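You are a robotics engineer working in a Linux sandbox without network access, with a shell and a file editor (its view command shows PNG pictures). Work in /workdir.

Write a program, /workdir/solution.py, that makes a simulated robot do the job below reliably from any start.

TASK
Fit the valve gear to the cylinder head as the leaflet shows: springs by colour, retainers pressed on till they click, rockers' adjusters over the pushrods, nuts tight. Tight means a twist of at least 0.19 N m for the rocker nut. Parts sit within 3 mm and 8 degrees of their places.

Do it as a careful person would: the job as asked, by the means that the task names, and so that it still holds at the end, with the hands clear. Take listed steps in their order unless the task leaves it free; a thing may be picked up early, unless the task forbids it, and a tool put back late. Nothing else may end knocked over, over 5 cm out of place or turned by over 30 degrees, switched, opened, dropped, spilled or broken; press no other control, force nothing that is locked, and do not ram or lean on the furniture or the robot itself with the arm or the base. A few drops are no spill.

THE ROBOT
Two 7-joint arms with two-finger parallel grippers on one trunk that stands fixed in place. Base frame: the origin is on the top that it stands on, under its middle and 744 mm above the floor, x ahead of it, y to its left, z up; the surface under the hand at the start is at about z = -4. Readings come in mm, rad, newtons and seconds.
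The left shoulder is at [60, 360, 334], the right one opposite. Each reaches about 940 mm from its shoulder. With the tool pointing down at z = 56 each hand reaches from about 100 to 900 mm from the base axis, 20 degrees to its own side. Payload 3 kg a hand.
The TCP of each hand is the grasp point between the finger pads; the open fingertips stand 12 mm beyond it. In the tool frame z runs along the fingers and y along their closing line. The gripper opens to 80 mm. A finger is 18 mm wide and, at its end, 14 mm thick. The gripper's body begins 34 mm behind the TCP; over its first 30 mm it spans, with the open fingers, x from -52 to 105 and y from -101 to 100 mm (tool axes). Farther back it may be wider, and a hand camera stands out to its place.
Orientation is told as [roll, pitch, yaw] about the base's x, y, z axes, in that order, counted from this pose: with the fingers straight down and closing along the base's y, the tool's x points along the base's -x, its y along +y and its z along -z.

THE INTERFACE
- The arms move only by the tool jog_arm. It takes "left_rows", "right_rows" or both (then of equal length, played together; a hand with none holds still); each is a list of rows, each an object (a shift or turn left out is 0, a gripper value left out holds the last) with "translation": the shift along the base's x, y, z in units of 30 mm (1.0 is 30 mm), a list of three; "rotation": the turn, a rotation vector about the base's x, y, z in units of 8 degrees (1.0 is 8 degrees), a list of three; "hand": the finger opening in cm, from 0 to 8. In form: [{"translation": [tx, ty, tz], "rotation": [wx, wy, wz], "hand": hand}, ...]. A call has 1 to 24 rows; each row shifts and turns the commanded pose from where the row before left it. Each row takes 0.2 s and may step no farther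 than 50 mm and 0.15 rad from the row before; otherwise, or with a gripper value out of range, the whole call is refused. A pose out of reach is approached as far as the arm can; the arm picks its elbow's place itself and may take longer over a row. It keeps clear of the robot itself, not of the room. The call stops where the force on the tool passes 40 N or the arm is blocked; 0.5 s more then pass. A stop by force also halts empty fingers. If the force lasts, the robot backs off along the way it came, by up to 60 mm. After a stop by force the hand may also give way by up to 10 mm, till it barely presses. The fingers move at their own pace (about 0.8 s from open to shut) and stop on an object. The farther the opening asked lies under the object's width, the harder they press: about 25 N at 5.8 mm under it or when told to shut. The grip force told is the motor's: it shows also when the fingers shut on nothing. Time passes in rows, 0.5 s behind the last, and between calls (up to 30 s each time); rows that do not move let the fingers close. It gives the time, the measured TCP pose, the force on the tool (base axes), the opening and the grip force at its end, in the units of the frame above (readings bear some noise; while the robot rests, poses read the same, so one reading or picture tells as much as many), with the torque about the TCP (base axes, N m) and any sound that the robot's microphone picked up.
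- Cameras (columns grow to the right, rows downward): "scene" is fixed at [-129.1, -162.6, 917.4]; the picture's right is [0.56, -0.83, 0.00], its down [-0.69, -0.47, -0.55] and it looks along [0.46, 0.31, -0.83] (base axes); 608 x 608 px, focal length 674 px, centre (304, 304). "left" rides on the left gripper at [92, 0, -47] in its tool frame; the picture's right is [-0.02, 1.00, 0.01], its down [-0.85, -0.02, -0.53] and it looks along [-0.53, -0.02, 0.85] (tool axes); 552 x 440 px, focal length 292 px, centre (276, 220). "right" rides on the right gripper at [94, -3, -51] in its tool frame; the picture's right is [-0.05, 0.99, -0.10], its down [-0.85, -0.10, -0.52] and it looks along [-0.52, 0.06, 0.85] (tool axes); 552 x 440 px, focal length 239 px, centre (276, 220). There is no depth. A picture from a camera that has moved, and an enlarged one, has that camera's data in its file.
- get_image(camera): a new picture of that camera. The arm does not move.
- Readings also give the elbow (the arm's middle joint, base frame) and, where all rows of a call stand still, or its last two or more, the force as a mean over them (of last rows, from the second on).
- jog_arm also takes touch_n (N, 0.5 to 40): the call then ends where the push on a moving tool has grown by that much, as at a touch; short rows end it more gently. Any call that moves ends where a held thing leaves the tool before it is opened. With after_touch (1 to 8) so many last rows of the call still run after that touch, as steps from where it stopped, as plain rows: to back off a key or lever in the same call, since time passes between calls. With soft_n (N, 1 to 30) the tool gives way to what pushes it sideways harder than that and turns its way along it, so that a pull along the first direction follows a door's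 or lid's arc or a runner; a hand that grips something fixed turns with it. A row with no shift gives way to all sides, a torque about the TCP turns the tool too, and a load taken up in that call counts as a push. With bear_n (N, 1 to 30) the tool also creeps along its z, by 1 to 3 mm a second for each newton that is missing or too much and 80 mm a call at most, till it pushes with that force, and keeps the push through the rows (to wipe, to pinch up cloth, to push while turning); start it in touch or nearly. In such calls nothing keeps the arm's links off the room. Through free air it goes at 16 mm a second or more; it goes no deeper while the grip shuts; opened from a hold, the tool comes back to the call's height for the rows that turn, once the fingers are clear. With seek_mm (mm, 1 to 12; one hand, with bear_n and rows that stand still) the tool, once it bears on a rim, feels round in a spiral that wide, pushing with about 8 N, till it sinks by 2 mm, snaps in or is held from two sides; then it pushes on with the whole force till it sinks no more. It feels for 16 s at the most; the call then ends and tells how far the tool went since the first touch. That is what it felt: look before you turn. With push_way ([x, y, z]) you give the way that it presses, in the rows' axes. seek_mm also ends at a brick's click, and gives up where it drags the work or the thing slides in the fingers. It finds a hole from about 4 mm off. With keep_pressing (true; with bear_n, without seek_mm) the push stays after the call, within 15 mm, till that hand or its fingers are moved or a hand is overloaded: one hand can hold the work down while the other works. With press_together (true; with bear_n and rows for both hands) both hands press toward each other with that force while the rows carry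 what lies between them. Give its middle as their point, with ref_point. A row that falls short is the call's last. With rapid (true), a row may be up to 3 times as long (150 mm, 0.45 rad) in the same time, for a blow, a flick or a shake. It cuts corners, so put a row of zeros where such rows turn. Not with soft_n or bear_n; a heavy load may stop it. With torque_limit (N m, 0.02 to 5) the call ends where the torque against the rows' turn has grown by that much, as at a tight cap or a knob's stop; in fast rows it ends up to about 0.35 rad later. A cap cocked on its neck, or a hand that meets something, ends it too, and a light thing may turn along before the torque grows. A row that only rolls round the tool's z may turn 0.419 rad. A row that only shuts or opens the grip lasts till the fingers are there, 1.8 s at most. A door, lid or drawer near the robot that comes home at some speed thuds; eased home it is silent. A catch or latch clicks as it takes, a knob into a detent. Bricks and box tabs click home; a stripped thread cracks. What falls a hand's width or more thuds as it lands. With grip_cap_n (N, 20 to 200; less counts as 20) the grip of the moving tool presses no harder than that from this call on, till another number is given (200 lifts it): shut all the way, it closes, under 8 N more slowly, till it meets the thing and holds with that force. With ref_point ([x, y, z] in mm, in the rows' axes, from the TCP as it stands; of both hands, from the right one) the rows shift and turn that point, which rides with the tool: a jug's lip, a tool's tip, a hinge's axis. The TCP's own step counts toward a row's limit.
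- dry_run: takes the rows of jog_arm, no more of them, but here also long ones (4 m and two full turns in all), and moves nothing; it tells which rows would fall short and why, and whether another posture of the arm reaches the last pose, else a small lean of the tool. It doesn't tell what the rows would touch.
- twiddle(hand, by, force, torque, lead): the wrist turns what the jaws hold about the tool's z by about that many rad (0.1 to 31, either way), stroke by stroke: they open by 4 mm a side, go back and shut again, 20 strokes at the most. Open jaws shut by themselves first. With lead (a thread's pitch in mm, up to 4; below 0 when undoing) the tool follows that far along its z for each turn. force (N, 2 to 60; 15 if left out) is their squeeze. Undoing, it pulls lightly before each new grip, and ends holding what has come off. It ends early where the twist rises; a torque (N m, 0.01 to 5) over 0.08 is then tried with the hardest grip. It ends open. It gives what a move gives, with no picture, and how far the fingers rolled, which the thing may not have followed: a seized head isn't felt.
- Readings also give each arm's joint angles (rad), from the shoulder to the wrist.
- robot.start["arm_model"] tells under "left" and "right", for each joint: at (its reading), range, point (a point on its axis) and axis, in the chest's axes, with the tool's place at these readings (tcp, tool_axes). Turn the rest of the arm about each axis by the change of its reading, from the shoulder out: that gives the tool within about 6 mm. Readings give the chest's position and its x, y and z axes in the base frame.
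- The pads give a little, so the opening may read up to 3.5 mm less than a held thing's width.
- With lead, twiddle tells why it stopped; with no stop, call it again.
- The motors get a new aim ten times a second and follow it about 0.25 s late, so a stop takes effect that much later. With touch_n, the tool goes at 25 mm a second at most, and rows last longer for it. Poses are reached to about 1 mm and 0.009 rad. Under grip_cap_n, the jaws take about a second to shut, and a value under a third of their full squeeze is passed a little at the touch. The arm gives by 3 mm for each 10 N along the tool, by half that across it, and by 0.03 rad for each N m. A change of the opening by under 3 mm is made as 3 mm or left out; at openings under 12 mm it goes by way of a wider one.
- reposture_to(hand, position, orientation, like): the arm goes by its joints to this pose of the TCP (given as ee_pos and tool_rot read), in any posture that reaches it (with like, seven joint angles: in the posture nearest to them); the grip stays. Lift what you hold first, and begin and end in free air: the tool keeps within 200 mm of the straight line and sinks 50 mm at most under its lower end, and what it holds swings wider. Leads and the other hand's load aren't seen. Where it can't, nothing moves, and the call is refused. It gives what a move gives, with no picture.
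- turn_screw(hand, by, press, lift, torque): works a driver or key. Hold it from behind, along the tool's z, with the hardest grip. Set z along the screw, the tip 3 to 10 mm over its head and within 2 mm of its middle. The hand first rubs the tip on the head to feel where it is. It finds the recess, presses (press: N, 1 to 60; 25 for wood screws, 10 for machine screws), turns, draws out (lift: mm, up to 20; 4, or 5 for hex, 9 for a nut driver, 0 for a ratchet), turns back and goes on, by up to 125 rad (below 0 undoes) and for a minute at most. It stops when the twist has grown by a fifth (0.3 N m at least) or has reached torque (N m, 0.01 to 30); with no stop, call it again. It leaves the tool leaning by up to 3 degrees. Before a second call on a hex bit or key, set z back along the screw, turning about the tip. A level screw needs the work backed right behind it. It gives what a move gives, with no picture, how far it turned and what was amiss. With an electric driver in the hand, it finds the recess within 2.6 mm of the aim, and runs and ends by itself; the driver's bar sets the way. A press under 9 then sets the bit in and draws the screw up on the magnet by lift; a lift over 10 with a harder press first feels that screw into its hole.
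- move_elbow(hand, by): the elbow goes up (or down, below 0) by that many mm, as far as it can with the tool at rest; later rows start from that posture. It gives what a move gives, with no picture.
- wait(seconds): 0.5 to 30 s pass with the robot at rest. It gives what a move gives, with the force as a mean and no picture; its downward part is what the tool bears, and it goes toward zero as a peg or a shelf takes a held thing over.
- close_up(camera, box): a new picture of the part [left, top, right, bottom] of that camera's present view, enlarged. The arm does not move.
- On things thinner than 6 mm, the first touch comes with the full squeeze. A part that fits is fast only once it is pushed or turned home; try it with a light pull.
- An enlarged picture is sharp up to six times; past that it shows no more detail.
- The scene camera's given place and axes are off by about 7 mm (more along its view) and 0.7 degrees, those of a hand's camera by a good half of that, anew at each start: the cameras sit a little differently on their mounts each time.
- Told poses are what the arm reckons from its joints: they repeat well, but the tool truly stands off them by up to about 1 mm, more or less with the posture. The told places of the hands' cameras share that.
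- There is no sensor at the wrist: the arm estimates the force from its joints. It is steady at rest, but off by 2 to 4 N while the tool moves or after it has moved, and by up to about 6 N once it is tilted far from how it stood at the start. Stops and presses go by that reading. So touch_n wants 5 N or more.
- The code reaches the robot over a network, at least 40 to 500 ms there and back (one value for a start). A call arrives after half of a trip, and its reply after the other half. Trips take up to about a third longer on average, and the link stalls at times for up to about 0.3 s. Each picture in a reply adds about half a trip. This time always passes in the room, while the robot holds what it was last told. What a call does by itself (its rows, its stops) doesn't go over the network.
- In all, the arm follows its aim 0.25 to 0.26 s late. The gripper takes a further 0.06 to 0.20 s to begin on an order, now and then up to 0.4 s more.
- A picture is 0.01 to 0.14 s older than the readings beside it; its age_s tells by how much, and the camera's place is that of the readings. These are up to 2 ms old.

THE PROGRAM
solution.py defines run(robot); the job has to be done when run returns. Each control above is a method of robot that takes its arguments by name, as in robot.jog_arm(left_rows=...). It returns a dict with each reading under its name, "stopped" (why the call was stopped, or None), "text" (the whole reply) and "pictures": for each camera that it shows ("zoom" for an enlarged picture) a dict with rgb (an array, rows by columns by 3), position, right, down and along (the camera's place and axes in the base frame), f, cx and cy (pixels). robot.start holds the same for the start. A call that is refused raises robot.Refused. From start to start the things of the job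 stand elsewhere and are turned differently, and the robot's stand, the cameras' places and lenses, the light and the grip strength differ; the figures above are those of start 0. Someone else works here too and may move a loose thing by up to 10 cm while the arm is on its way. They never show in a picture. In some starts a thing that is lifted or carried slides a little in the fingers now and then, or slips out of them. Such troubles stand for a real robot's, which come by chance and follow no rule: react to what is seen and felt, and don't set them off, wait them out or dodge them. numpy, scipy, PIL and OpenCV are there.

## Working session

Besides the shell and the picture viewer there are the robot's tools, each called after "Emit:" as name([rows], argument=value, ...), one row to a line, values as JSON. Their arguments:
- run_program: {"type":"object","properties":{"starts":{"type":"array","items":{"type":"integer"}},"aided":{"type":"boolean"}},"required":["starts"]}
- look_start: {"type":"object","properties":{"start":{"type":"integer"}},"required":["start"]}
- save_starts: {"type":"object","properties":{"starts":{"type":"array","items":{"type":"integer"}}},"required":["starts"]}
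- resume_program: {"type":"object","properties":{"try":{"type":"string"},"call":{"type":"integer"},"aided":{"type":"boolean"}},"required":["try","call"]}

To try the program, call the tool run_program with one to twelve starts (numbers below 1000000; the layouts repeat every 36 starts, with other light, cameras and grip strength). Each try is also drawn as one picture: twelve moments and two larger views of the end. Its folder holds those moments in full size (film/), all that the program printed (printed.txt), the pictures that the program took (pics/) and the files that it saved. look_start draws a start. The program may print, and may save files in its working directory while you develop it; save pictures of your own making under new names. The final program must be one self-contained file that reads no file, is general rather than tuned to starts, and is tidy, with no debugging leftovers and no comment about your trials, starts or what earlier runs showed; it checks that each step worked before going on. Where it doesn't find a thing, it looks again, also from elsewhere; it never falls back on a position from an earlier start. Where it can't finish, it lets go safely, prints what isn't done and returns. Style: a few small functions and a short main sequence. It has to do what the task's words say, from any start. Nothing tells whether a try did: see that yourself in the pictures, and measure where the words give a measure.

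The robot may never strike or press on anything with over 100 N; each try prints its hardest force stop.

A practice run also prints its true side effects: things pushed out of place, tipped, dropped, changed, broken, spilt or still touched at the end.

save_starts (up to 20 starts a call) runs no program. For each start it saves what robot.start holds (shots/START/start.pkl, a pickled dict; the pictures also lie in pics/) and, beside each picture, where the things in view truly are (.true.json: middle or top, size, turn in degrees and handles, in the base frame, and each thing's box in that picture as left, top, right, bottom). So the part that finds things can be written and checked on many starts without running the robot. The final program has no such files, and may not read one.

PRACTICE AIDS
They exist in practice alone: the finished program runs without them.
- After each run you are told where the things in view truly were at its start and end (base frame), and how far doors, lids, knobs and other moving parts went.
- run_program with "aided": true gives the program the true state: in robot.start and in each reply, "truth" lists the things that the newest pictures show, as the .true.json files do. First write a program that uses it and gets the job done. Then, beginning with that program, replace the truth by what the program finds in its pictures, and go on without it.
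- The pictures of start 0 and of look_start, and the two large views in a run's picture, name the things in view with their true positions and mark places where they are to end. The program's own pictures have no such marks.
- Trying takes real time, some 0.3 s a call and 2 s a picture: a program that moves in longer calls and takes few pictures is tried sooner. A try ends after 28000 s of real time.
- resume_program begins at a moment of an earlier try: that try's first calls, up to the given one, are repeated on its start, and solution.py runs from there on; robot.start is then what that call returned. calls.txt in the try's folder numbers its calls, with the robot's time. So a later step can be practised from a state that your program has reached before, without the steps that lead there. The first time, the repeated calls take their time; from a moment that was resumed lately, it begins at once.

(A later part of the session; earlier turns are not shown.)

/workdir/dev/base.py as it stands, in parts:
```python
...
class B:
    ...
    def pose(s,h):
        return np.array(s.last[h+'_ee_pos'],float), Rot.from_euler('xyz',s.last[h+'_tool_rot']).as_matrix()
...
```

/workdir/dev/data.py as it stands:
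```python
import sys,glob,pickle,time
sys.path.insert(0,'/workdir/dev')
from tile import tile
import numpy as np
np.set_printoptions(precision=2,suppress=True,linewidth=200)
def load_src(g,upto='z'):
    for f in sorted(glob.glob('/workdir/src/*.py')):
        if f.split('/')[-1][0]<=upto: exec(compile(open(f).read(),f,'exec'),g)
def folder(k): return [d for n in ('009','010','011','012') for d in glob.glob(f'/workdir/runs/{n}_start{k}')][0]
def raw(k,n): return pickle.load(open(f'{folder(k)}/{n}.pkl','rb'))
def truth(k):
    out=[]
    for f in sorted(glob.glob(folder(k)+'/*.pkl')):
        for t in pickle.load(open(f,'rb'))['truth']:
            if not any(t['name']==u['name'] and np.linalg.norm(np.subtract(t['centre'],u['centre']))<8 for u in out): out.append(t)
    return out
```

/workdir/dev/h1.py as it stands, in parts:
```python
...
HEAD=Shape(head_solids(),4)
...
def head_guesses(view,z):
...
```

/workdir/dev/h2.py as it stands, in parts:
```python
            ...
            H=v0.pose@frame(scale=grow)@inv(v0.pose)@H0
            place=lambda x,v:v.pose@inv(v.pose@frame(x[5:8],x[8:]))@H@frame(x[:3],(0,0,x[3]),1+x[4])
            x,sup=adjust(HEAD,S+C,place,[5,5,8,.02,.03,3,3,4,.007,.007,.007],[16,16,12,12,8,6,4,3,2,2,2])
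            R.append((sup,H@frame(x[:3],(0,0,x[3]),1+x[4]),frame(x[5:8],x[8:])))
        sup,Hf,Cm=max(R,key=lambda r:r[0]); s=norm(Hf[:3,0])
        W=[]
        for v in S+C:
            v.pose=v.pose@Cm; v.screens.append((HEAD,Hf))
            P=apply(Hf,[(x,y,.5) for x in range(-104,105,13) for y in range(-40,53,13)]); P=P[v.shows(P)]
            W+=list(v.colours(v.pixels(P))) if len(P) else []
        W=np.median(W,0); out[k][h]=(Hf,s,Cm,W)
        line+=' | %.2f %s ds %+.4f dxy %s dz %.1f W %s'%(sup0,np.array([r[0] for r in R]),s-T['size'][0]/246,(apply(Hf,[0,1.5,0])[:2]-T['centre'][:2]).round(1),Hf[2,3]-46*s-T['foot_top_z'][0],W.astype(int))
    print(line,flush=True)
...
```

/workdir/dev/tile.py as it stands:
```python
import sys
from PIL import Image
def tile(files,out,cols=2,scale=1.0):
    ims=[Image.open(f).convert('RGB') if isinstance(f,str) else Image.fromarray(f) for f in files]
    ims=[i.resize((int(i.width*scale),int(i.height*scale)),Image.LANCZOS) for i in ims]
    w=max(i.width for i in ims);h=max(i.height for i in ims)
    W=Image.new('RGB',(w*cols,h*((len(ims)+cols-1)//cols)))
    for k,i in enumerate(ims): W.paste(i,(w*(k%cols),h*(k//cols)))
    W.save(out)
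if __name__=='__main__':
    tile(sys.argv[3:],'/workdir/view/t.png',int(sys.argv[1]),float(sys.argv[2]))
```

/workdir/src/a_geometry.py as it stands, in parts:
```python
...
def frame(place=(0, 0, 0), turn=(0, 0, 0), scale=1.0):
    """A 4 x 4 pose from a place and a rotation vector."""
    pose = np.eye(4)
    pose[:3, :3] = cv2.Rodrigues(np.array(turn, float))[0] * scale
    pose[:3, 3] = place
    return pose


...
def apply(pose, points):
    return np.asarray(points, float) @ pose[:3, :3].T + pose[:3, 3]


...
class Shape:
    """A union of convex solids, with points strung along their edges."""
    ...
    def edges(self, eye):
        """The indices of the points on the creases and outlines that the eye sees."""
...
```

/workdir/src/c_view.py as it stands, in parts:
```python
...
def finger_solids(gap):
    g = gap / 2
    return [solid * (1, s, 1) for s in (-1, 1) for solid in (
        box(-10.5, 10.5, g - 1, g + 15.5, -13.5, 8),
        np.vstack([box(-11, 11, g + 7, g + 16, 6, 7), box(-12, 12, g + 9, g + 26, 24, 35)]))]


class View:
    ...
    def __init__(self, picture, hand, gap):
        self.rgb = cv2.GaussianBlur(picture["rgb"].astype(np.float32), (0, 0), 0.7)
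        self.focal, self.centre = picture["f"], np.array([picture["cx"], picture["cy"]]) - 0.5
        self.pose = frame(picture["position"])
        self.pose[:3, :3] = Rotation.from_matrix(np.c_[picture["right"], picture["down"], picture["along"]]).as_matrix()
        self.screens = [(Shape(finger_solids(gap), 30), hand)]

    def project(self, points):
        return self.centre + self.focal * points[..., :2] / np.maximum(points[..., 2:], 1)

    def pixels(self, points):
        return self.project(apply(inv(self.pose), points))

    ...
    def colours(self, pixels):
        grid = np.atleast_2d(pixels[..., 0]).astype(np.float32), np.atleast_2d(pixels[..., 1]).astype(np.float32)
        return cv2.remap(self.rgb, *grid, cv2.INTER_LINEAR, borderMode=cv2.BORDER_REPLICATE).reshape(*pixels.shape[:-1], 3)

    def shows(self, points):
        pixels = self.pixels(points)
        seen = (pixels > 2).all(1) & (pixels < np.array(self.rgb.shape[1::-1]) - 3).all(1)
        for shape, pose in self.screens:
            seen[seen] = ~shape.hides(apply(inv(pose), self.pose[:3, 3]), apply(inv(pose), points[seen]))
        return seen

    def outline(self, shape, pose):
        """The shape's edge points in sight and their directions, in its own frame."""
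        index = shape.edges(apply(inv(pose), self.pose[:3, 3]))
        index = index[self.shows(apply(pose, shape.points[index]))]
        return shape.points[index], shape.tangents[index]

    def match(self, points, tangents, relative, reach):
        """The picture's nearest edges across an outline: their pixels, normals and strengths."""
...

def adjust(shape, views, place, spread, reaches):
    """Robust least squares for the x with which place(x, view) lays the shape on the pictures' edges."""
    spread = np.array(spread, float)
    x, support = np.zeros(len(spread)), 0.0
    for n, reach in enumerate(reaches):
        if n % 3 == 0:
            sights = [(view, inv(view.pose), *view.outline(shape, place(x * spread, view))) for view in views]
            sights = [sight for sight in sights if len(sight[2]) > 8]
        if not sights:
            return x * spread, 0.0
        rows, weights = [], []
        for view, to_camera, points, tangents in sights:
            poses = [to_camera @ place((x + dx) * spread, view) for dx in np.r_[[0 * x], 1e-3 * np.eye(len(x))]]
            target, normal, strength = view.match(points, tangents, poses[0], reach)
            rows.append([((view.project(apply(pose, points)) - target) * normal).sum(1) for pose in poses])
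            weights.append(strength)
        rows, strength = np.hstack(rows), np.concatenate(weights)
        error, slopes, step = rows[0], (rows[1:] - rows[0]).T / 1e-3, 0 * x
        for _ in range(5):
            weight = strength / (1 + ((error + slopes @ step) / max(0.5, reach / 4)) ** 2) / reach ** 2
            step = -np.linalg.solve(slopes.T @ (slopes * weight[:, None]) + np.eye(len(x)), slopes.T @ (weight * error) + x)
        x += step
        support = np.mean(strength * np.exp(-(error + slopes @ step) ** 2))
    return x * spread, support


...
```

```bash
cd /workdir && python3 - <<'EOF'
s=open('src/c_view.py').read()
a=s.index('def adjust(')
s=s[:a]+'''def adjust(sightings, spread, reaches):
    """Robust least squares for the x that lays each (shape, view, place), at place(x), on the view's edges."""
    spread = np.array(spread, float)
    x, support = np.zeros(len(spread)), 0.0
    for n, reach in enumerate(reaches):
        if n % 3 == 0:
            outlines = [(view, place, *view.outline(shape, place(x * spread))) for shape, view, place in sightings]
        rows, strengths = [], []
        for view, place, points, tangents in outlines:
            if len(points) > 8:
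                poses = inv(view.pose) @ [place((x + dx) * spread) for dx in np.r_[[0 * x], 1e-3 * np.eye(len(x))]]
                target, normal, strength = view.match(points, tangents, poses[0], reach)
                rows.append([((view.project(apply(pose, points)) - target) * normal).sum(1) for pose in poses])
                strengths.append(strength)
        if not rows:
            return x * spread, 0.0
        rows, strength = np.hstack(rows), np.concatenate(strengths)
        error, slopes, step = rows[0], (rows[1:] - rows[0]).T / 1e-3, 0 * x
        for _ in range(5):
            weight = strength / (1 + ((error + slopes @ step) / max(0.5, reach / 4)) ** 2) / reach ** 2
            step = -np.linalg.solve(slopes.T @ (slopes * weight[:, None]) + np.eye(len(x)), slopes.T @ (weight * error) + x)
        x += step
        support = np.mean(strength * np.exp(-(error + slopes @ step) ** 2))
    return x * spread, support


def fit(shape, pose, views, spread, reaches):
    """The pose, moved and turned about its own axes, that suits the views best, and its share of true edges."""
    def place(x):
        return pose @ frame(x[:3], x[3:])

    best, support = adjust([(shape, view, place) for view in views], spread, reaches)
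    return place(best), support


'''
s=s.replace("        self.screens = [(Shape(finger_solids(gap), 30), hand)]","        self.hand, self.gap, self.screens = hand, gap, [(Shape(finger_solids(gap), 30), hand)]")
open('src/c_view.py','w').write(s)
s=open('dev/h2.py').read()
a=s.index("            place=lambda"); b=s.index("            R.append")
s=s[:a]+'''            J=[]
            for v in S+C:
                back=lambda x,v=v:v.pose@inv(v.pose@frame(x[5:8],x[8:]))
                J+=[(HEAD,v,lambda x,back=back:back(x)@H@frame(x[:3],(0,0,x[3]),1+x[4])),(PADS,v,lambda x,back=back,v=v:back(x)@v.hand)]
            x,sup=adjust(J,[5,5,8,.02,.03,3,3,4,.007,.007,.007],[16,16,16,12,12,8,6,4,3,2,2,2])
'''+s[b:]
s=s.replace("out={}\n","out={}\nPADS=Shape([box(-9,9,40*s,54*s,-12,6.5) for s in (-1,1)],1)\nims=[]\n",1)
s=s.replace("        W=np.median(W,0);","        if k in (0,28): ims+=[draw(C[1],[(HEAD,Hf),(PADS,C[1].hand)],2,False)]\n        W=np.median(W,0);").replace("W %s'","C %s'").replace(",W.astype(int))",",Cm[:3,3].round(1))")
s+="tile(ims,'view/t.png',2,.75)\n"
open('dev/h2.py','w').write(s)
open('dev/data.py','a').write('''
def draw(v,items,k=2,screens=True,crop=None,text=()):
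    import cv2
    im=cv2.resize(np.clip(v.rgb,0,255).astype(np.uint8),None,fx=k,fy=k,interpolation=cv2.INTER_CUBIC)
    keep=v.screens
    if not screens: v.screens=[]
    allp=[]
    for i,(sh,T) in enumerate(items):
        P=v.outline(sh,T)[0]; px=v.pixels(P@T[:3,:3].T+T[:3,3]); allp+=list(px)
        for p in px: cv2.circle(im,tuple(((p+.5)*k-.5).round().astype(int)),0 if k<2 else 1,(255,0,255),-1)
        if text and len(px): cv2.putText(im,text[i],tuple((px.min(0)*k).astype(int)),0,.45,(255,255,255),1)
    v.screens=keep
    if crop and allp:
        a=np.maximum(np.min(allp,0)-crop,0)*k; b=(np.max(allp,0)+crop)*k
        im=im[int(a[1]):int(b[1]),int(a[0]):int(b[0])]
    return np.ascontiguousarray(im)
''')
EOF
OMP_NUM_THREADS=1 python3 dev/h2.py | cut -c1-190
```

```text
0 | 0.69 [0.58 0.63 0.57] ds -0.0026 dxy [-0.1  0.3] dz 2.5 C [-2.6 -2.6  6.8] | 0.61 [0.52 0.52 0.52] ds +0.0018 dxy [-0.5  0.3] dz 1.1 C [ 0.6 -0.1  5.2]
1 | 0.58 [0.62 0.62 0.62] ds +0.0003 dxy [0.6 0.1] dz 0.7 C [ 0.1 -5.7 -4.3] | 0.74 [0.66 0.66 0.66] ds -0.0011 dxy [0.7 0.2] dz 1.3 C [-0.9 -0.   0.9]
2 | 0.63 [0.56 0.56 0.56] ds +0.0026 dxy [-0.   0.2] dz 0.4 C [ 3.  -2.3  2.9] | 0.67 [0.63 0.63 0.63] ds +0.0015 dxy [-0.1 -0.7] dz -1.1 C [ 0.1 -1.  -1.5]
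3 | 0.63 [0.61 0.61 0.6 ] ds +0.0004 dxy [0.2 0.5] dz -0.4 C [ 1.1 -0.3 -1.6] | 0.65 [0.58 0.58 0.58] ds +0.0032 dxy [0.1 0.5] dz -0.4 C [-1.4 -0.9  1.3]
4 | 0.74 [0.66 0.66 0.66] ds +0.0035 dxy [-0.5  1.1] dz 0.2 C [ 0.  -1.1  2.2] | 0.66 [0.55 0.55 0.55] ds +0.0042 dxy [ 0.5 -0.3] dz -0.1 C [ 4.   2.8 -0.6]
5 | 0.64 [0.56 0.56 0.56] ds +0.0014 dxy [-0.2  0.8] dz 1.0 C [0.5 0.2 5.3] | 0.61 [0.46 0.47 0.27] ds +0.0048 dxy [0.1 0.2] dz 1.8 C [6.2 1.4 6.8]
6 | 0.67 [0.62 0.62 0.62] ds -0.0028 dxy [ 0.1 -0.6] dz -0.8 C [ 0.8 -2.8 -4.7] | 0.74 [0.67 0.67 0.66] ds -0.0028 dxy [-0.5  0.9] dz -0.9 C [ 0.2  1.  -5.3]
7 | 0.60 [0.61 0.61 0.61] ds -0.0009 dxy [ 0.1 -0.3] dz -0.3 C [ 1.2  0.7 -2. ] | 0.65 [0.52 0.52 0.33] ds +0.0003 dxy [ 0.3 -0.2] dz 0.8 C [-2.  -0.   5.9]
8 | 0.78 [0.63 0.63 0.63] ds -0.0035 dxy [0.2 0.1] dz -1.0 C [-2.2 -0.1 -6.1] | 0.63 [0.61 0.61 0.61] ds +0.0014 dxy [-0.   0.1] dz 0.5 C [ 0.2 -0.2  0.3]
9 | 0.69 [0.58 0.58 0.58] ds +0.0011 dxy [ 0.1 -0.4] dz 0.2 C [-1.4 -0.4  2.9] | 0.64 [0.51 0.51 0.51] ds +0.0027 dxy [ 0.2 -0.5] dz 0.4 C [2.2 1.1 5.1]
10 | 0.66 [0.59 0.59 0.58] ds +0.0027 dxy [0.1 1. ] dz 1.1 C [-1.  -2.3  3.7] | 0.61 [0.54 0.54 0.53] ds +0.0025 dxy [0.1 0.5] dz 0.7 C [-0.4  1.6  1.5]
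11 | 0.54 [0.56 0.56 0.56] ds +0.0010 dxy [-0.5 -1.2] dz 0.9 C [ 0.8 -0.4  0.6] | 0.61 [0.57 0.57 0.57] ds +0.0016 dxy [-0.1 -0.5] dz 0.4 C [-0.1 -1.5  0.7]
12 | 0.60 [0.61 0.61 0.61] ds +0.0002 dxy [ 0.4 -0.4] dz 1.4 C [ 0.3 -1.3  1.6] | 0.69 [0.63 0.63 0.63] ds -0.0000 dxy [ 0.2 -0.6] dz 1.0 C [0.6 0.1 1.9]
13 | 0.63 [0.63 0.63 0.63] ds -0.0009 dxy [0.3 0.3] dz 0.8 C [ 2.2 -3.   0.1] | 0.70 [0.6 0.6 0.6] ds +0.0008 dxy [0.3 0.3] dz 0.7 C [1.6 2.1 8. ]
14 | 0.66 [0.62 0.62 0.62] ds +0.0005 dxy [ 0.1 -0.1] dz -1.1 C [ 3.3  0.8 -4.2] | 0.71 [0.63 0.63 0.63] ds -0.0024 dxy [-0.1  0. ] dz -1.4 C [-0.3  1.4 -5.2]
15 | 0.70 [0.65 0.65 0.65] ds -0.0003 dxy [-0.2 -0.6] dz -0.0 C [-0.5 -3.6 -2.7] | 0.70 [0.6 0.6 0.6] ds -0.0008 dxy [0.5 0.1] dz -1.1 C [ 1.5  0.3 -5.7]
16 | 0.71 [0.65 0.65 0.65] ds -0.0003 dxy [-0.4  0.3] dz 1.4 C [ 1.9 -3.7  3.1] | 0.72 [0.62 0.62 0.48] ds +0.0031 dxy [ 0.5 -0.5] dz 0.8 C [-4.3 -5.4  8.2]
17 | 0.65 [0.57 0.57 0.57] ds -0.0014 dxy [-0.2  0.6] dz 0.1 C [1.6 1.5 0.3] | 0.67 [0.59 0.59 0.38] ds -0.0027 dxy [0.  0.7] dz 1.0 C [-2.3 -4.   1.1]
18 | 0.77 [0.67 0.66 0.27] ds -0.0001 dxy [ 0.7 -0.9] dz 0.3 C [-3.9 -3.6  6.2] | 0.75 [0.62 0.62 0.62] ds +0.0003 dxy [ 0.2 -0.1] dz 0.2 C [1.8 2.3 3.9]
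19 | 0.73 [0.61 0.61 0.61] ds +0.0008 dxy [0.6 0.5] dz 0.4 C [2.5 2.5 6.6] | 0.67 [0.67 0.67 0.67] ds -0.0013 dxy [-0.3  0. ] dz -1.3 C [ 0.1 -0.4 -2.2]
20 | 0.61 [0.29 0.56 0.56] ds +0.0020 dxy [ 0.2 -0.1] dz -0.2 C [-0.8 -1.  -3.3] | 0.71 [0.62 0.62 0.58] ds -0.0000 dxy [ 0.8 -0.5] dz 1.3 C [-4.1 -5.9  2.6]
21 | 0.57 [0.53 0.53 0.53] ds +0.0030 dxy [0.6 0.6] dz 0.5 C [-2.1  1.4 -1. ] | 0.70 [0.41 0.61 0.61] ds -0.0053 dxy [0.5 0.7] dz -1.1 C [4.  2.7 0.1]
22 | 0.72 [0.67 0.67 0.5 ] ds -0.0038 dxy [-0.8 -0.5] dz 0.2 C [-2.4 -2.8 -2.7] | 0.62 [0.57 0.57 0.57] ds -0.0015 dxy [-0.5 -0. ] dz -2.3 C [-2.3  1.8 -0.9]
23 | 0.69 [0.6  0.6  0.42] ds +0.0023 dxy [ 0.5 -0.4] dz 1.3 C [ 1.1 -5.7 -3.2] | 0.64 [0.32 0.57 0.57] ds +0.0003 dxy [ 0.2 -0.5] dz -1.5 C [ -2.4  -2.  -11.2]
24 | 0.60 [0.54 0.54 0.33] ds +0.0007 dxy [-0.5  0.2] dz 1.3 C [-1.9 -2.   1.1] | 0.68 [0.58 0.58 0.58] ds +0.0038 dxy [-0.2 -0.2] dz 0.9 C [-0.4  1.1  3.7]
25 | 0.66 [0.59 0.58 0.58] ds -0.0021 dxy [-0.3 -0.5] dz -0.7 C [  1.5   2.1 -10.7] | 0.62 [0.61 0.61 0.31] ds -0.0005 dxy [ 0.1 -0.4] dz -0.0 C [ 0.4 -2.3  5.5]
26 | 0.73 [0.63 0.63 0.63] ds +0.0008 dxy [ 0.6 -1.4] dz -0.3 C [1.3 3.5 1.9] | 0.30 [0.43 0.63 0.61] ds +0.0021 dxy [ 0.7 -0.1] dz 0.1 C [ 0.1 -3.   2. ]
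27 | 0.68 [0.64 0.64 0.41] ds +0.0028 dxy [0.3 0.1] dz -0.7 C [-1.6  0.6  0.3] | 0.68 [0.65 0.65 0.65] ds +0.0015 dxy [-0.3  0. ] dz -1.0 C [-1.  -1.7 -0.4]
28 | 0.71 [0.35 0.42 0.46] ds -0.0023 dxy [ 3.5 -2.4] dz -0.9 C [-2.5 -3.1 -3.8] | 0.55 [0.54 0.54 0.54] ds +0.0004 dxy [ 0.2 -0.8] dz -0.6 C [-0.1 -0.9 -1.3]
29 | 0.66 [0.63 0.63 0.63] ds -0.0003 dxy [0.7 0.6] dz 0.4 C [ 1.2 -0.7  6.3] | 0.66 [0.55 0.56 0.56] ds -0.0021 dxy [0.6 0.6] dz -2.3 C [ 0.8  2.6 -2.1]
30 | 0.64 [0.56 0.56 0.56] ds +0.0013 dxy [0.  0.3] dz 0.6 C [1.5 1.3 8.2] | 0.58 [0.58 0.58 0.58] ds -0.0011 dxy [ 0.3 -0.2] dz 0.3 C [ 0.5 -1.6 -4.4]
31 | 0.71 [0.66 0.66 0.66] ds -0.0036 dxy [0.5 0.4] dz -0.1 C [-2.5 -0.7 -4.1] | 0.50 [0.56 0.56 0.56] ds -0.0013 dxy [0.6 0.3] dz 1.0 C [-2.6 -0.7  2.5]
32 | 0.70 [0.66 0.66 0.66] ds -0.0031 dxy [ 0.3 -0.3] dz 0.0 C [-1.2 -0.8 -0.5] | 0.60 [0.55 0.54 0.54] ds -0.0025 dxy [ 0.5 -0.6] dz -0.4 C [-4.   2.  -3.9]
33 | 0.72 [0.68 0.68 0.68] ds -0.0021 dxy [-0.3 -0.3] dz 0.0 C [ 1.8 -1.8 -2.6] | 0.69 [0.62 0.62 0.62] ds -0.0011 dxy [0.1 0.5] dz 1.2 C [ 1.1 -2.9 -1.3]
34 | 0.72 [0.65 0.64 0.64] ds -0.0022 dxy [ 0.9 -0.1] dz 0.3 C [ 2.9  0.4 -0.3] | 0.63 [0.53 0.53 0.53] ds -0.0003 dxy [ 0.  -0.1] dz 1.2 C [ 2.2 -2.5  5.6]
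35 | 0.71 [0.66 0.66 0.66] ds +0.0004 dxy [-0.2  0.5] dz -0.2 C [ 0.9 -2.9 -3.8] | 0.61 [0.52 0.52 0.4 ] ds -0.0000 dxy [0.2 0.7] dz 0.5 C [-1.2 -3.7 11. ]
```

View /workdir/view/t.png

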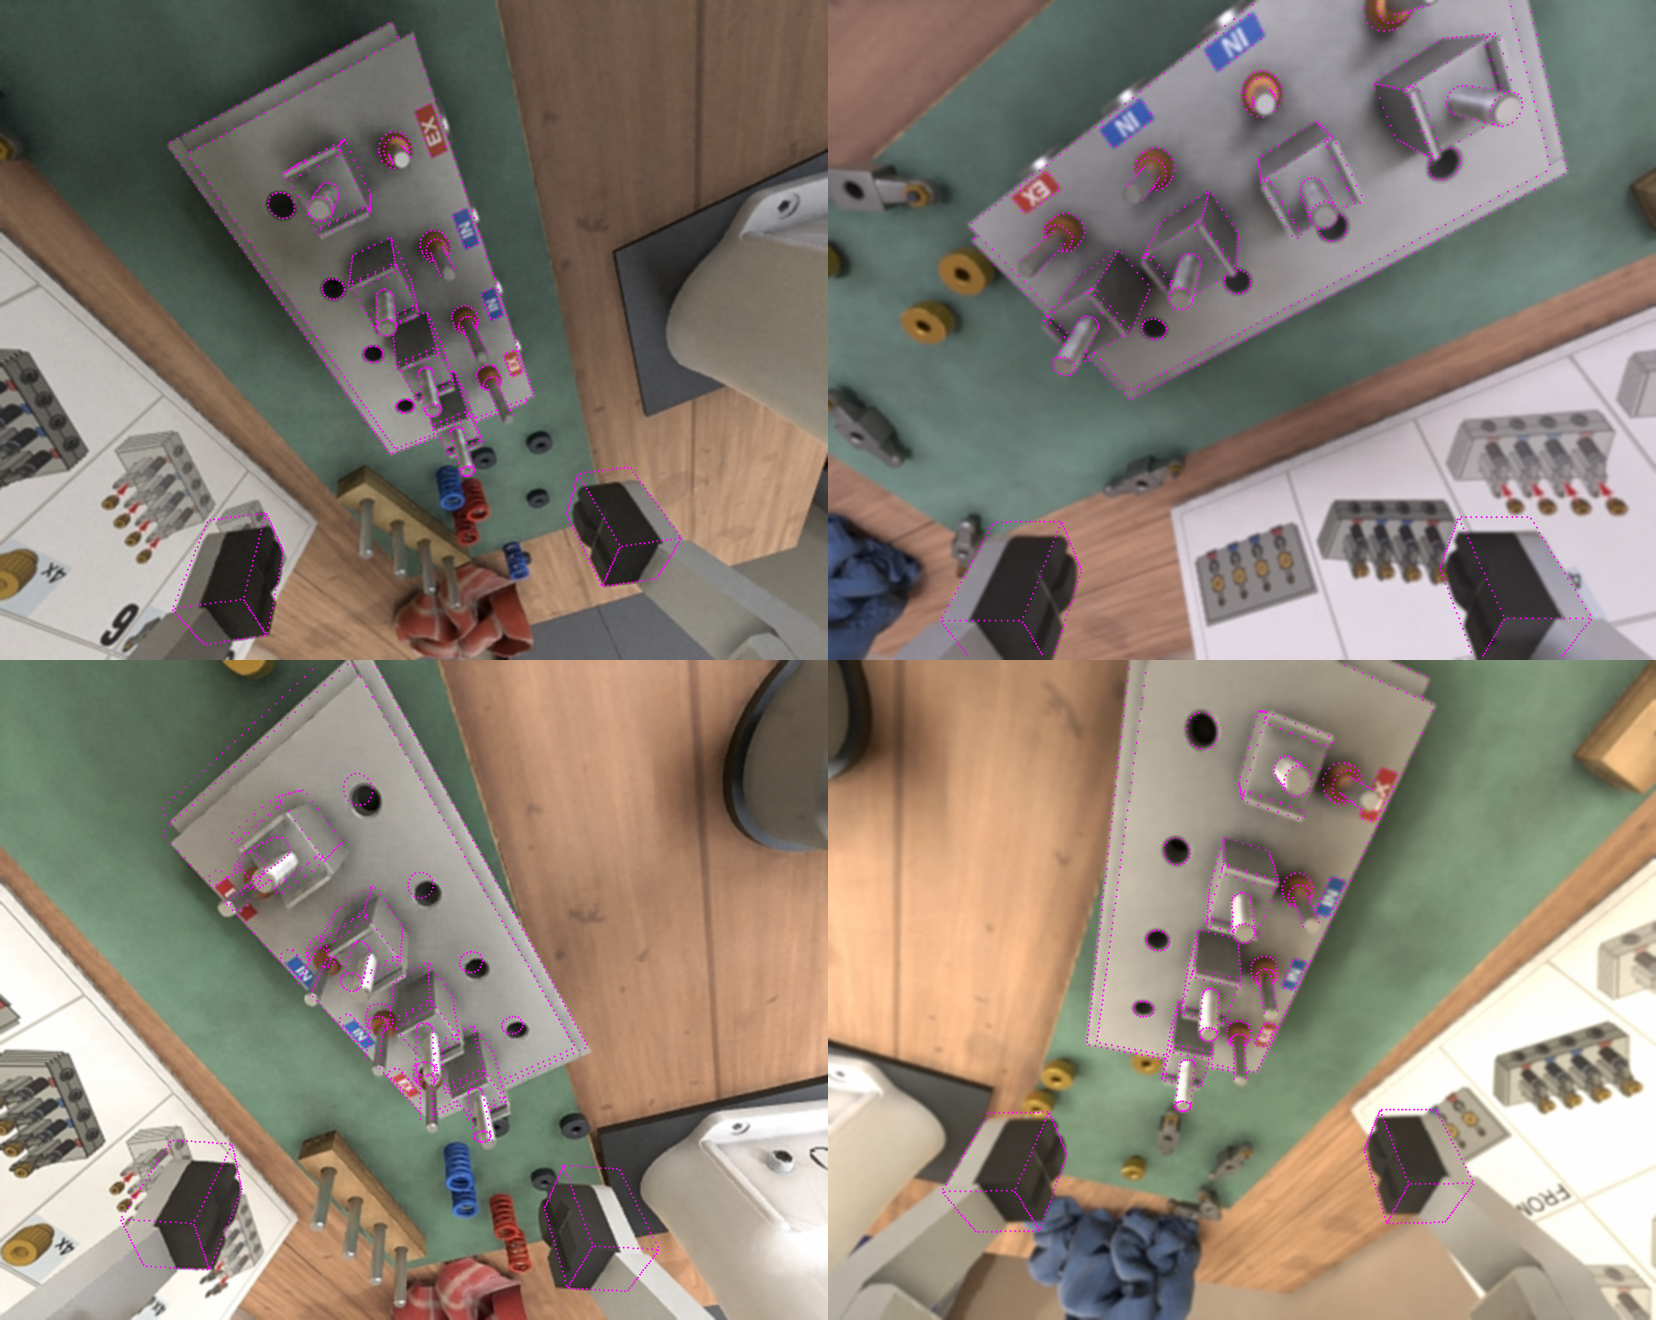

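```bash
cd /workdir && sed -e 's/,(PADS,v,lambda x,back=back,v=v:back(x)@v.hand)//' dev/h2.py > dev/h2b.py && OMP_NUM_THREADS=1 python3 dev/h2b.py >/dev/null; cat > dev/h3.py <<'EOF'
from h1 import *
cal=pickle.load(open('dev/cal.pkl','rb'))
acc=[];tips=[]
ys,zs=np.meshgrid(np.arange(-70,70,.125),np.arange(-25,25,.125))
for k in range(36):
    for h in ('left','right'):
        if (k,h)==(28,'right'): continue
        m=[]
        for i in range(4):
            v=view(k,f'C{h}{i}'); v.pose=v.pose@cal[k][h][2]
            m.append(v.colours(v.pixels(apply(v.hand,np.stack([-9+0*ys,ys,zs],-1)))))
        m=np.mean(m,0); acc.append(m)
        t=[]
        for s in (-1,1):
            p=m[:,(s*ys[0]>43)&(s*ys[0]<47)].mean((1,2)); g=-np.diff(cv2.GaussianBlur(p[:,None],(0,0),3)[:,0]); t.append(zs[np.argmax(g[:200]),0])
        tips.append(t)
tips=np.array(tips); print(tips.mean(1).round(1)); print(tips.mean(),tips.mean(1).std(),(tips[:,0]-tips[:,1]).std())
im=np.mean(acc,0).astype(np.uint8).copy()
for y in range(-70,70,5): cv2.line(im,((y+70)*8,0),((y+70)*8,14 if y%10==0 else 7),(255,255,0))
for z in range(-25,25,5): cv2.line(im,(400,(z+25)*8),(414 if z%10==0 else 407,(z+25)*8),(255,255,0))
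tile([im],'view/t.png',1,1.3)
EOF
python3 dev/h3.py
```

```text
[ -9.2  -8.4  -9.6 -10.1 -10.6  -9.4 -10.4 -10.1 -10.1  -9.6  -9.6  -9.5  -9.2 -10.2 -10.1 -10.1  -9.2 -10.2 -10.2  -9.8 -10.1 -10.   -9.4  -9.2  -9.8  -9.8  -9.4  -8.7 -11.4 -10.  -10.1  -9.5 -10.2
  -9.2  -8.5  -9.8  -9.6 -10.  -10.9  -9.8  -9.6  -9.2  -9.1  -9.5  -9.6 -10.6  -8.6  -9.6  -9.4  -9.7  -9.7 -10.   -9.8 -10.   -9.9  -9.9 -10.1  -9.6 -10.2  -9.8 -10.1 -10.1  -9.8 -10.2  -9.8  -9.7
 -12.9  -9.  -10.4  -9.4  -9.6]
-9.799295774647888 0.6344284861721244 0.55819577507257
```

View /workdir/view/t.png

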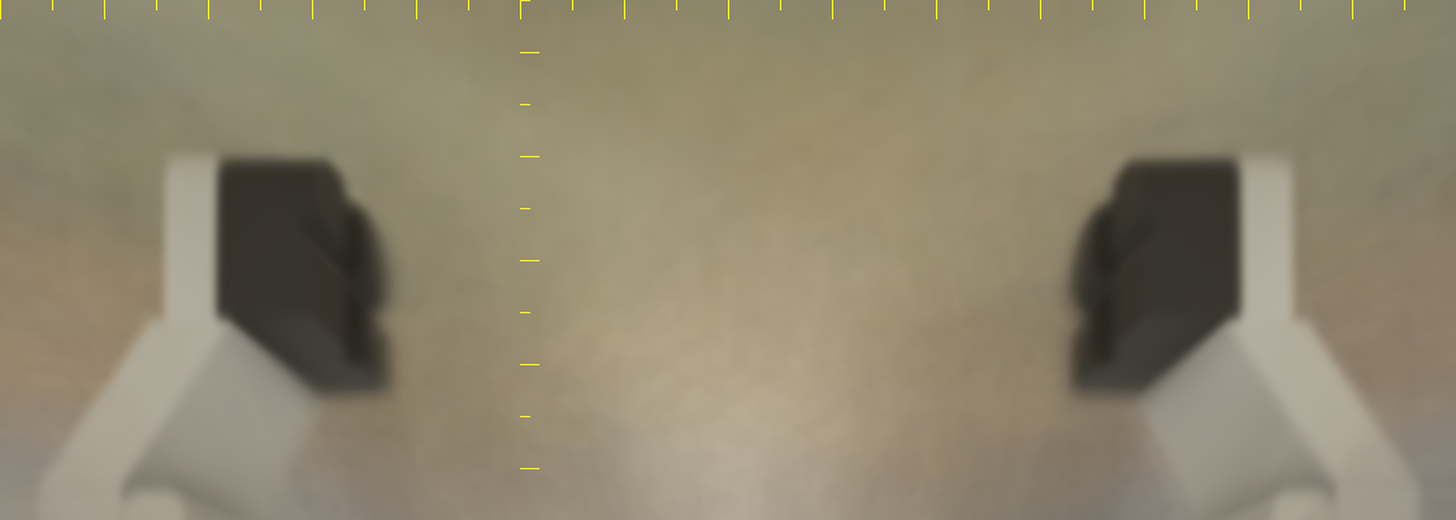

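```bash
cd /workdir && cat > dev/h2.py <<'EOF'
from h1 import *
PADS=Shape([box(-9,9,a*s,b*s,-9.8,5.5) for s in (-1,1) for a,b in ((40,49),(49,54))],1)
def calibrate(views,shape,poses,spread,reaches):
    def sighting(v,pose):
        return shape,v,lambda x:v.pose@inv(v.pose@frame(x[:3],x[3:6]))@pose@frame(x[6:9],(0,0,x[9]),1+x[10])
    x,sup=adjust([sighting(v,p) for v,p in zip(views,poses)],spread,reaches)
    return sup,frame(x[:3],x[3:6]),poses[0]@frame(x[6:9],(0,0,x[9]),1+x[10])
out={};E=[]
for k in range(36):
    T=[t for t in truth(k) if t['name']=='cylinder head'][0]; line=f'{k}'; out[k]={}
    for h in ('right','left'):
        S=[view(k,f'S{h}{i}') for i in range(4)]; C=[view(k,f'C{h}{i}') for i in range(4)]; V=S+C
        s1,C1,_=calibrate(V,PADS,[v.hand for v in V],[3,3,5]+[0]*8,[24,24,16,16,12,8,6,4,3])
        for v in V: v.pose=v.pose@C1
        F=[fit(HEAD,g,[v],[5,5,0,0,0,.05],[6,4,3,2])+(v,) for v in S for g in head_guesses(v,52)]
        H0,sup0,v0=max(F,key=lambda f:f[1])
        R=[calibrate(V,HEAD,[v0.pose@frame(scale=g)@inv(v0.pose)@H0]*8,[1,1,2,.007,.007,.007,5,5,8,.02,.03],[16,16,12,12,8,6,4,3,2,2,2]) for g in (.96,1,1.04)]
        sup,Cm,Hf=max(R,key=lambda r:r[0]); s=norm(Hf[:3,0])
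        W=[]
        for v in S+C:
            v.pose=v.pose@Cm; v.screens.append((HEAD,Hf))
            P=apply(Hf,[(x,y,.5) for x in range(-104,105,13) for y in range(-40,53,13)]); P=P[v.shows(P)]
            W+=list(v.colours(v.pixels(P))) if len(P) else []
        W=np.median(W,0); out[k][h]=(Hf,s,C1@Cm,W)
        e=[s-T['size'][0]/246,*(apply(Hf,[0,1.5,0])[:2]-T['centre'][:2]),Hf[2,3]-46*s-T['foot_top_z'][0],*Cm[:3,3],s1,sup]; E.append(e)
        if sum(r[0]>sup-.02 for r in R)<3 or norm(Cm[:3,3])>3: print(k,h,np.array([r[0] for r in R]),np.array(e))
E=np.array(E); print(E.mean(0),E.std(0),E.min(0),E.max(0),sep='\n')
pickle.dump(out,open('dev/cal.pkl','wb'))
EOF
OMP_NUM_THREADS=1 python3 dev/h2.py
```

```text
0 right [0.67 0.67 0.55] [-0.   -0.09  0.32  3.49 -2.31 -1.56  5.65  0.    0.67]
0 left [0.57 0.57 0.57] [ 0.   -0.49  0.3   0.76  0.77 -0.58  5.39  0.    0.57]
1 right [0.63 0.63 0.4 ] [-0.    0.56  0.1   0.32  0.08 -5.9  -3.69  0.    0.63]
2 right [0.6 0.6 0.6] [ 0.   -0.04  0.22  0.14  2.94 -2.46  3.22  0.    0.6 ]
4 right [0.68 0.68 0.36] [ 0.   -0.49  1.05 -0.07 -0.08 -1.34  2.64  0.    0.68]
4 left [0.61 0.61 0.61] [ 0.    0.44 -0.24 -1.27  3.96  1.09  0.29  0.    0.61]
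5 right [0.61 0.61 0.61] [ 0.   -0.22  0.8   0.53  0.49 -0.17  5.7   0.    0.61]
5 left [0.43 0.43 0.26] [-0.    1.85 -3.38  5.49  2.38  0.56  4.42  0.    0.43]
6 right [0.64 0.64 0.64] [-0.    0.06 -0.61 -0.64  0.86 -2.54 -4.79  0.    0.64]
6 left [0.69 0.69 0.69] [-0.   -0.53  0.9  -0.74  0.31  1.09 -5.36  0.    0.69]
7 right [0.38 0.63 0.63] [-0.    0.07 -0.31 -0.62  1.15  0.37 -1.64  0.    0.63]
7 left [0.57 0.57 0.29] [-0.    0.32 -0.18  0.28 -1.54 -0.87  6.51  0.    0.57]
8 right [0.68 0.68 0.45] [-0.    0.26  0.1  -0.27 -2.13  0.98 -7.06  0.    0.68]
9 right [0.63 0.63 0.63] [-0.    0.06 -0.42 -0.31 -1.51 -0.98  3.6   0.    0.63]
9 left [0.59 0.59 0.39] [ 0.    0.2  -0.49 -0.88  2.08  0.18  6.12  0.    0.59]
10 right [0.62 0.62 0.62] [ 0.    0.09  1.    0.8  -0.87 -2.45  3.91  0.    0.62]
11 left [0.57 0.57 0.51] [ 0.   -0.06 -0.55  0.57 -0.07 -1.3   0.57  0.    0.57]
13 right [0.66 0.66 0.66] [-0.    0.31  0.3   1.11  2.24 -2.72 -0.21  0.    0.66]
13 left [0.66 0.66 0.65] [ 0.    0.27  0.32 -0.07  1.51  1.17  8.59  0.    0.66]
14 right [0.64 0.64 0.64] [-0.    0.12 -0.1  -1.34  3.11  0.44 -3.61  0.    0.64]
14 left [0.65 0.65 0.65] [-0.   -0.11 -0.01 -2.02 -0.15  0.49 -4.4   0.    0.65]
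15 right [0.65 0.65 0.65] [-0.   -0.16 -0.65  0.32 -0.54 -3.12 -3.02  0.    0.65]
15 left [0.64 0.64 0.64] [-0.    0.51  0.05 -0.25  1.58  1.23 -6.41  0.    0.64]
16 right [0.68 0.68 0.68] [-0.   -0.43  0.34  1.62  1.87 -3.25  3.11  0.    0.68]
16 left [0.66 0.66 0.66] [ 0.    0.44 -0.51  0.92 -4.02 -5.07  8.52  0.    0.66]
17 left [0.63 0.63 0.37] [-0.    0.04  0.74  2.25 -2.22 -3.03  0.27  0.    0.63]
18 right [0.71 0.71 0.3 ] [-0.    0.67 -0.91  0.34 -3.91 -3.45  6.19  0.    0.71]
18 left [0.69 0.69 0.69] [-0.    0.18 -0.08 -0.32  2.04  1.65  4.65  0.    0.69]
19 right [0.68 0.68 0.68] [-0.    0.61  0.52 -0.45  2.32  1.54  7.57  0.    0.68]
20 right [0.29 0.57 0.57] [ 0.    0.2  -0.08  0.06 -0.89 -0.74 -3.52  0.    0.57]
20 left [0.66 0.66 0.45] [-0.    0.81 -0.53  1.93 -3.92 -5.1   2.66  0.    0.66]
21 left [0.43 0.68 0.68] [-0.    0.48  0.69 -0.35  3.71  3.72 -1.14  0.    0.68]
22 right [0.69 0.69 0.51] [-0.   -0.85 -0.55  0.05 -2.23 -2.79 -2.46  0.    0.69]
22 left [0.65 0.65 0.65] [-0.   -0.49 -0.06 -0.97 -1.88  3.03 -2.23  0.    0.65]
23 right [0.45 0.61 0.41] [ 0.    0.49 -0.43  1.21  1.09 -5.53 -3.03  0.    0.61]
23 left [0.3  0.62 0.62] [ -0.     0.23  -0.45   0.46  -2.05   0.13 -12.25   0.     0.62]
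24 right [0.57 0.57 0.36] [-0.   -0.54  0.21  1.   -2.03 -2.13  1.67  0.    0.57]
24 left [0.64 0.64 0.64] [ 0.   -0.17 -0.23  0.5  -0.25  0.58  4.15  0.    0.64]
25 right [0.36 0.62 0.62] [-0.   -0.34 -0.55 -1.85  1.33  1.18 -9.41  0.    0.62]
25 left [0.62 0.62 0.3 ] [-0.    0.07 -0.41 -0.19  0.46 -2.44  5.7   0.    0.62]
26 right [0.69 0.69 0.69] [-0.    0.58 -1.37 -1.21  1.32  2.3   2.73  0.    0.69]
26 left [0.37 0.65 0.5 ] [ 0.    0.68 -0.12  0.17  0.23 -2.88  2.33  0.    0.65]
27 right [0.66 0.66 0.46] [ 0.    0.29  0.1  -0.81 -1.59  0.46  0.34  0.    0.66]
28 right [0.35 0.41 0.43] [-0.    5.81 -2.07 -1.82 -0.48 -1.03 -4.73  0.    0.43]
29 right [0.69 0.69 0.69] [-0.    0.7   0.57 -0.16  0.92 -1.44  7.22  0.    0.69]
29 left [0.6 0.6 0.6] [-0.    0.64  0.56 -1.62  0.92  3.33 -2.75  0.    0.6 ]
30 right [0.64 0.64 0.64] [-0.    0.02  0.38 -0.22  0.96  0.56  9.29  0.    0.64]
30 left [0.6 0.6 0.6] [-0.    0.29 -0.21  0.29  0.52 -1.45 -4.34  0.    0.6 ]
31 right [0.68 0.68 0.68] [-0.    0.52  0.38 -0.24 -2.35 -0.67 -3.89  0.    0.68]
31 left [0.62 0.62 0.62] [-0.    0.57  0.25  1.12 -2.42 -0.66  2.65  0.    0.62]
32 left [0.56 0.56 0.56] [-0.    0.46 -0.63 -0.76 -3.92  1.27 -3.57  0.    0.56]
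33 right [0.68 0.68 0.68] [-0.   -0.24 -0.27  0.14  1.81 -1.57 -2.7   0.    0.68]
33 left [0.65 0.65 0.65] [-0.    0.07  0.49  1.25  1.08 -2.67 -1.36  0.    0.65]
34 left [0.59 0.59 0.58] [-0.    0.01 -0.05  1.93  2.11 -1.79  5.47  0.    0.59]
35 right [0.66 0.66 0.66] [-0.   -0.2   0.53  0.04  0.73 -2.63 -3.87  0.    0.66]
35 left [0.57 0.57 0.56] [-0.    0.17  0.71  0.78 -1.3  -3.34 10.97  0.    0.57]
[-0.    0.23 -0.08  0.12  0.04 -0.84  0.61  0.    0.63]
[0.   0.79 0.69 1.16 1.83 1.95 4.51 0.   0.05]
[ -0.    -0.85  -3.38  -2.02  -4.02  -5.9  -12.25   0.     0.43]
[ 0.    5.81  1.05  5.49  3.96  3.72 10.97  0.    0.71]
```

```bash
cd /workdir && python3 - <<'EOF'
s=open('dev/h2.py').read()
s=s.replace("        s1,C1,_=","        keep=[v.screens for v in V]\n        for v in V: v.screens=[]\n        s1,C1,_=").replace("        for v in V: v.pose=v.pose@C1\n","        for v,sc in zip(V,keep): v.pose=v.pose@C1; v.screens=sc\n")
open('dev/h2.py','w').write(s)
EOF
OMP_NUM_THREADS=1 python3 dev/h2.py
```

```text
5 left [0.59 0.59 0.37] [-0.    0.02  0.15  0.12  4.57  1.89 13.47  0.19  0.59]
8 right [0.68 0.68 0.35] [-0.    0.26  0.11  0.03 -0.44 -0.26  0.8   0.37  0.68]
16 left [0.65 0.65 0.35] [ 0.    0.44 -0.51  1.38 -4.34 -7.78  8.8   0.16  0.65]
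17 left [0.64 0.64 0.4 ] [-0.    0.03  0.75  0.53 -0.88  0.15 -0.37  0.36  0.64]
18 right [0.71 0.4  0.3 ] [-0.    0.67 -0.91  0.2  -3.42 -0.95 11.98  0.17  0.71]
20 left [0.66 0.66 0.66] [-0.    0.8  -0.53  1.61 -2.13 -4.67  1.42  0.18  0.66]
23 right [0.62 0.62 0.43] [ 0.    0.47 -0.44  0.49 -0.8  -0.71 -0.26  0.4   0.62]
23 left [0.62 0.62 0.62] [-0.    0.24 -0.46  1.31 -1.94 -1.59 -5.24  0.29  0.62]
26 left [0.35 0.65 0.65] [ 0.    0.67 -0.11 -0.79  0.39 -0.08  0.12  0.42  0.65]
31 left [0.62 0.62 0.37] [-0.    0.57  0.26 -0.14  0.16 -0.53  0.18  0.39  0.62]
35 left [0.56 0.56 0.48] [ 0.    0.18  0.71  1.35  0.34 -5.78 13.72  0.16  0.56]
[-0.    0.12 -0.01 -0.   -0.07 -0.53  0.9   0.37  0.64]
[0.   0.37 0.51 0.74 1.08 1.27 2.84 0.07 0.04]
[-0.   -0.86 -1.38 -1.77 -4.34 -7.78 -5.24  0.16  0.54]
[ 0.    0.91  1.05  2.81  4.57  1.89 13.72  0.46  0.71]
```

```bash
cd /workdir && cat > dev/c1.py <<'EOF'
from h1 import *
cal=pickle.load(open('dev/cal.pkl','rb'))
D={}
a=np.arange(16)*np.pi/8
for k in range(36):
    TT=truth(k)
    for h in ('left','right'):
        Hf,s,C,W=cal[k][h]
        for n in [f'S{h}{i}' for i in range(4)]+[f'C{h}{i}' for i in range(4)]:
            v=view(k,n); v.pose=v.pose@C; v.screens.append((HEAD,Hf)); v.rgb=v.rgb*(140/W).astype(np.float32)
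            def add(name,P):
                P=P[v.shows(P)]
                if len(P)>3: D.setdefault(name,[]).append(np.median(v.colours(v.pixels(P)),0))
            for t in TT:
                c=np.array(t['centre']); top=t['foot_top_z'][1]
                r={'red valve spring':10.2,'blue valve spring':10.2,'spring retainer':9,'rocker nut':9,'pushrod':2.5,'rocker arm':7.5}.get(t['name'])
                if r and t['tilt']<5:
                    add(t['name'],np.c_[c[0]+r*s*np.cos(a),c[1]+r*s*np.sin(a),top+0*a])
                    if t['name'] in('spring retainer','rocker nut'):
                        g=t['foot_top_z'][0]; add('mat' if g>Hf[2,3]-46*s-4 else 'table',np.c_[c[0]+22*np.cos(a),c[1]+22*np.sin(a),g+0*a])
            for i,x in enumerate(STATIONS): add('label%d'%(i in(1,2)),apply(Hf,[(x+d,LABEL_Y+e,.5) for d in (-9,-8,8,9) for e in (-2,2)]))
pickle.dump(D,open('dev/col.pkl','wb'))
im=np.full((800,1500,3),255,np.uint8)
cols=dict(zip(['red valve spring','blue valve spring','spring retainer','rocker nut','pushrod','rocker arm','mat','table','label0','label1'],[(255,0,0),(0,0,255),(0,0,0),(230,200,0),(255,0,255),(130,130,130),(0,170,0),(140,70,0),(255,150,150),(0,200,255)]))
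for n,c in D.items():
    c=np.array(c); L=np.log(c+10); u=L[:,0]-L[:,1]; w=L[:,1]-L[:,2]; l=L.mean(1)
    print(n,len(c),'r-g',np.percentile(u,[1,10,50,90,99]),'g-b',np.percentile(w,[1,10,50,90,99]),'lum',np.percentile(c.mean(1),[1,10,50,90,99]).astype(int))
    for x,y,z in zip(u,w,l):
        cv2.circle(im,(int(350+x*330),int(480-y*330)),1,cols[n],-1); cv2.circle(im,(int(900+(z-3.4)*260),int(480-y*330)),1,cols[n],-1)
tile([im],'view/t.png',1,1)
EOF
python3 dev/c1.py
```

```text
red valve spring 580 r-g [0.43 0.59 0.72 0.85 0.98] g-b [-0.14 -0.07  0.06  0.18  0.29] lum [ 71  88 107 136 170]
blue valve spring 552 r-g [-0.49 -0.44 -0.36 -0.26  0.03] g-b [-0.6  -0.55 -0.48 -0.37 -0.16] lum [ 78  95 117 152 195]
pushrod 774 r-g [-0.03 -0.01  0.02  0.07  0.2 ] g-b [-0.06 -0.02  0.02  0.08  0.16] lum [105 127 154 201 243]
spring retainer 530 r-g [-0.11 -0.07 -0.04  0.    0.06] g-b [-0.19 -0.16 -0.1  -0.04  0.05] lum [ 52  64  81 134 183]
table 110 r-g [0.04 0.07 0.12 0.19 0.42] g-b [-0.02  0.14  0.32  0.54  0.66] lum [ 72  97 127 163 203]
mat 1125 r-g [-0.25 -0.22 -0.18 -0.05  0.17] g-b [-0.02  0.05  0.11  0.22  0.48] lum [ 60  84 110 142 190]
label0 891 r-g [0.44 0.56 0.7  0.9  1.01] g-b [-0.1  -0.05  0.06  0.21  0.36] lum [ 61  87 115 136 162]
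label1 899 r-g [-0.55 -0.46 -0.33 -0.23 -0.17] g-b [-0.67 -0.61 -0.52 -0.43 -0.38] lum [ 75  96 123 147 173]
rocker arm 897 r-g [-0.12 -0.05  0.01  0.05  0.14] g-b [-0.08 -0.    0.04  0.12  0.3 ] lum [ 58  86 113 156 194]
rocker nut 600 r-g [-0.09 -0.01  0.18  0.24  0.3 ] g-b [-0.    0.36  0.65  0.84  1.  ] lum [ 77  96 138 204 251]
```

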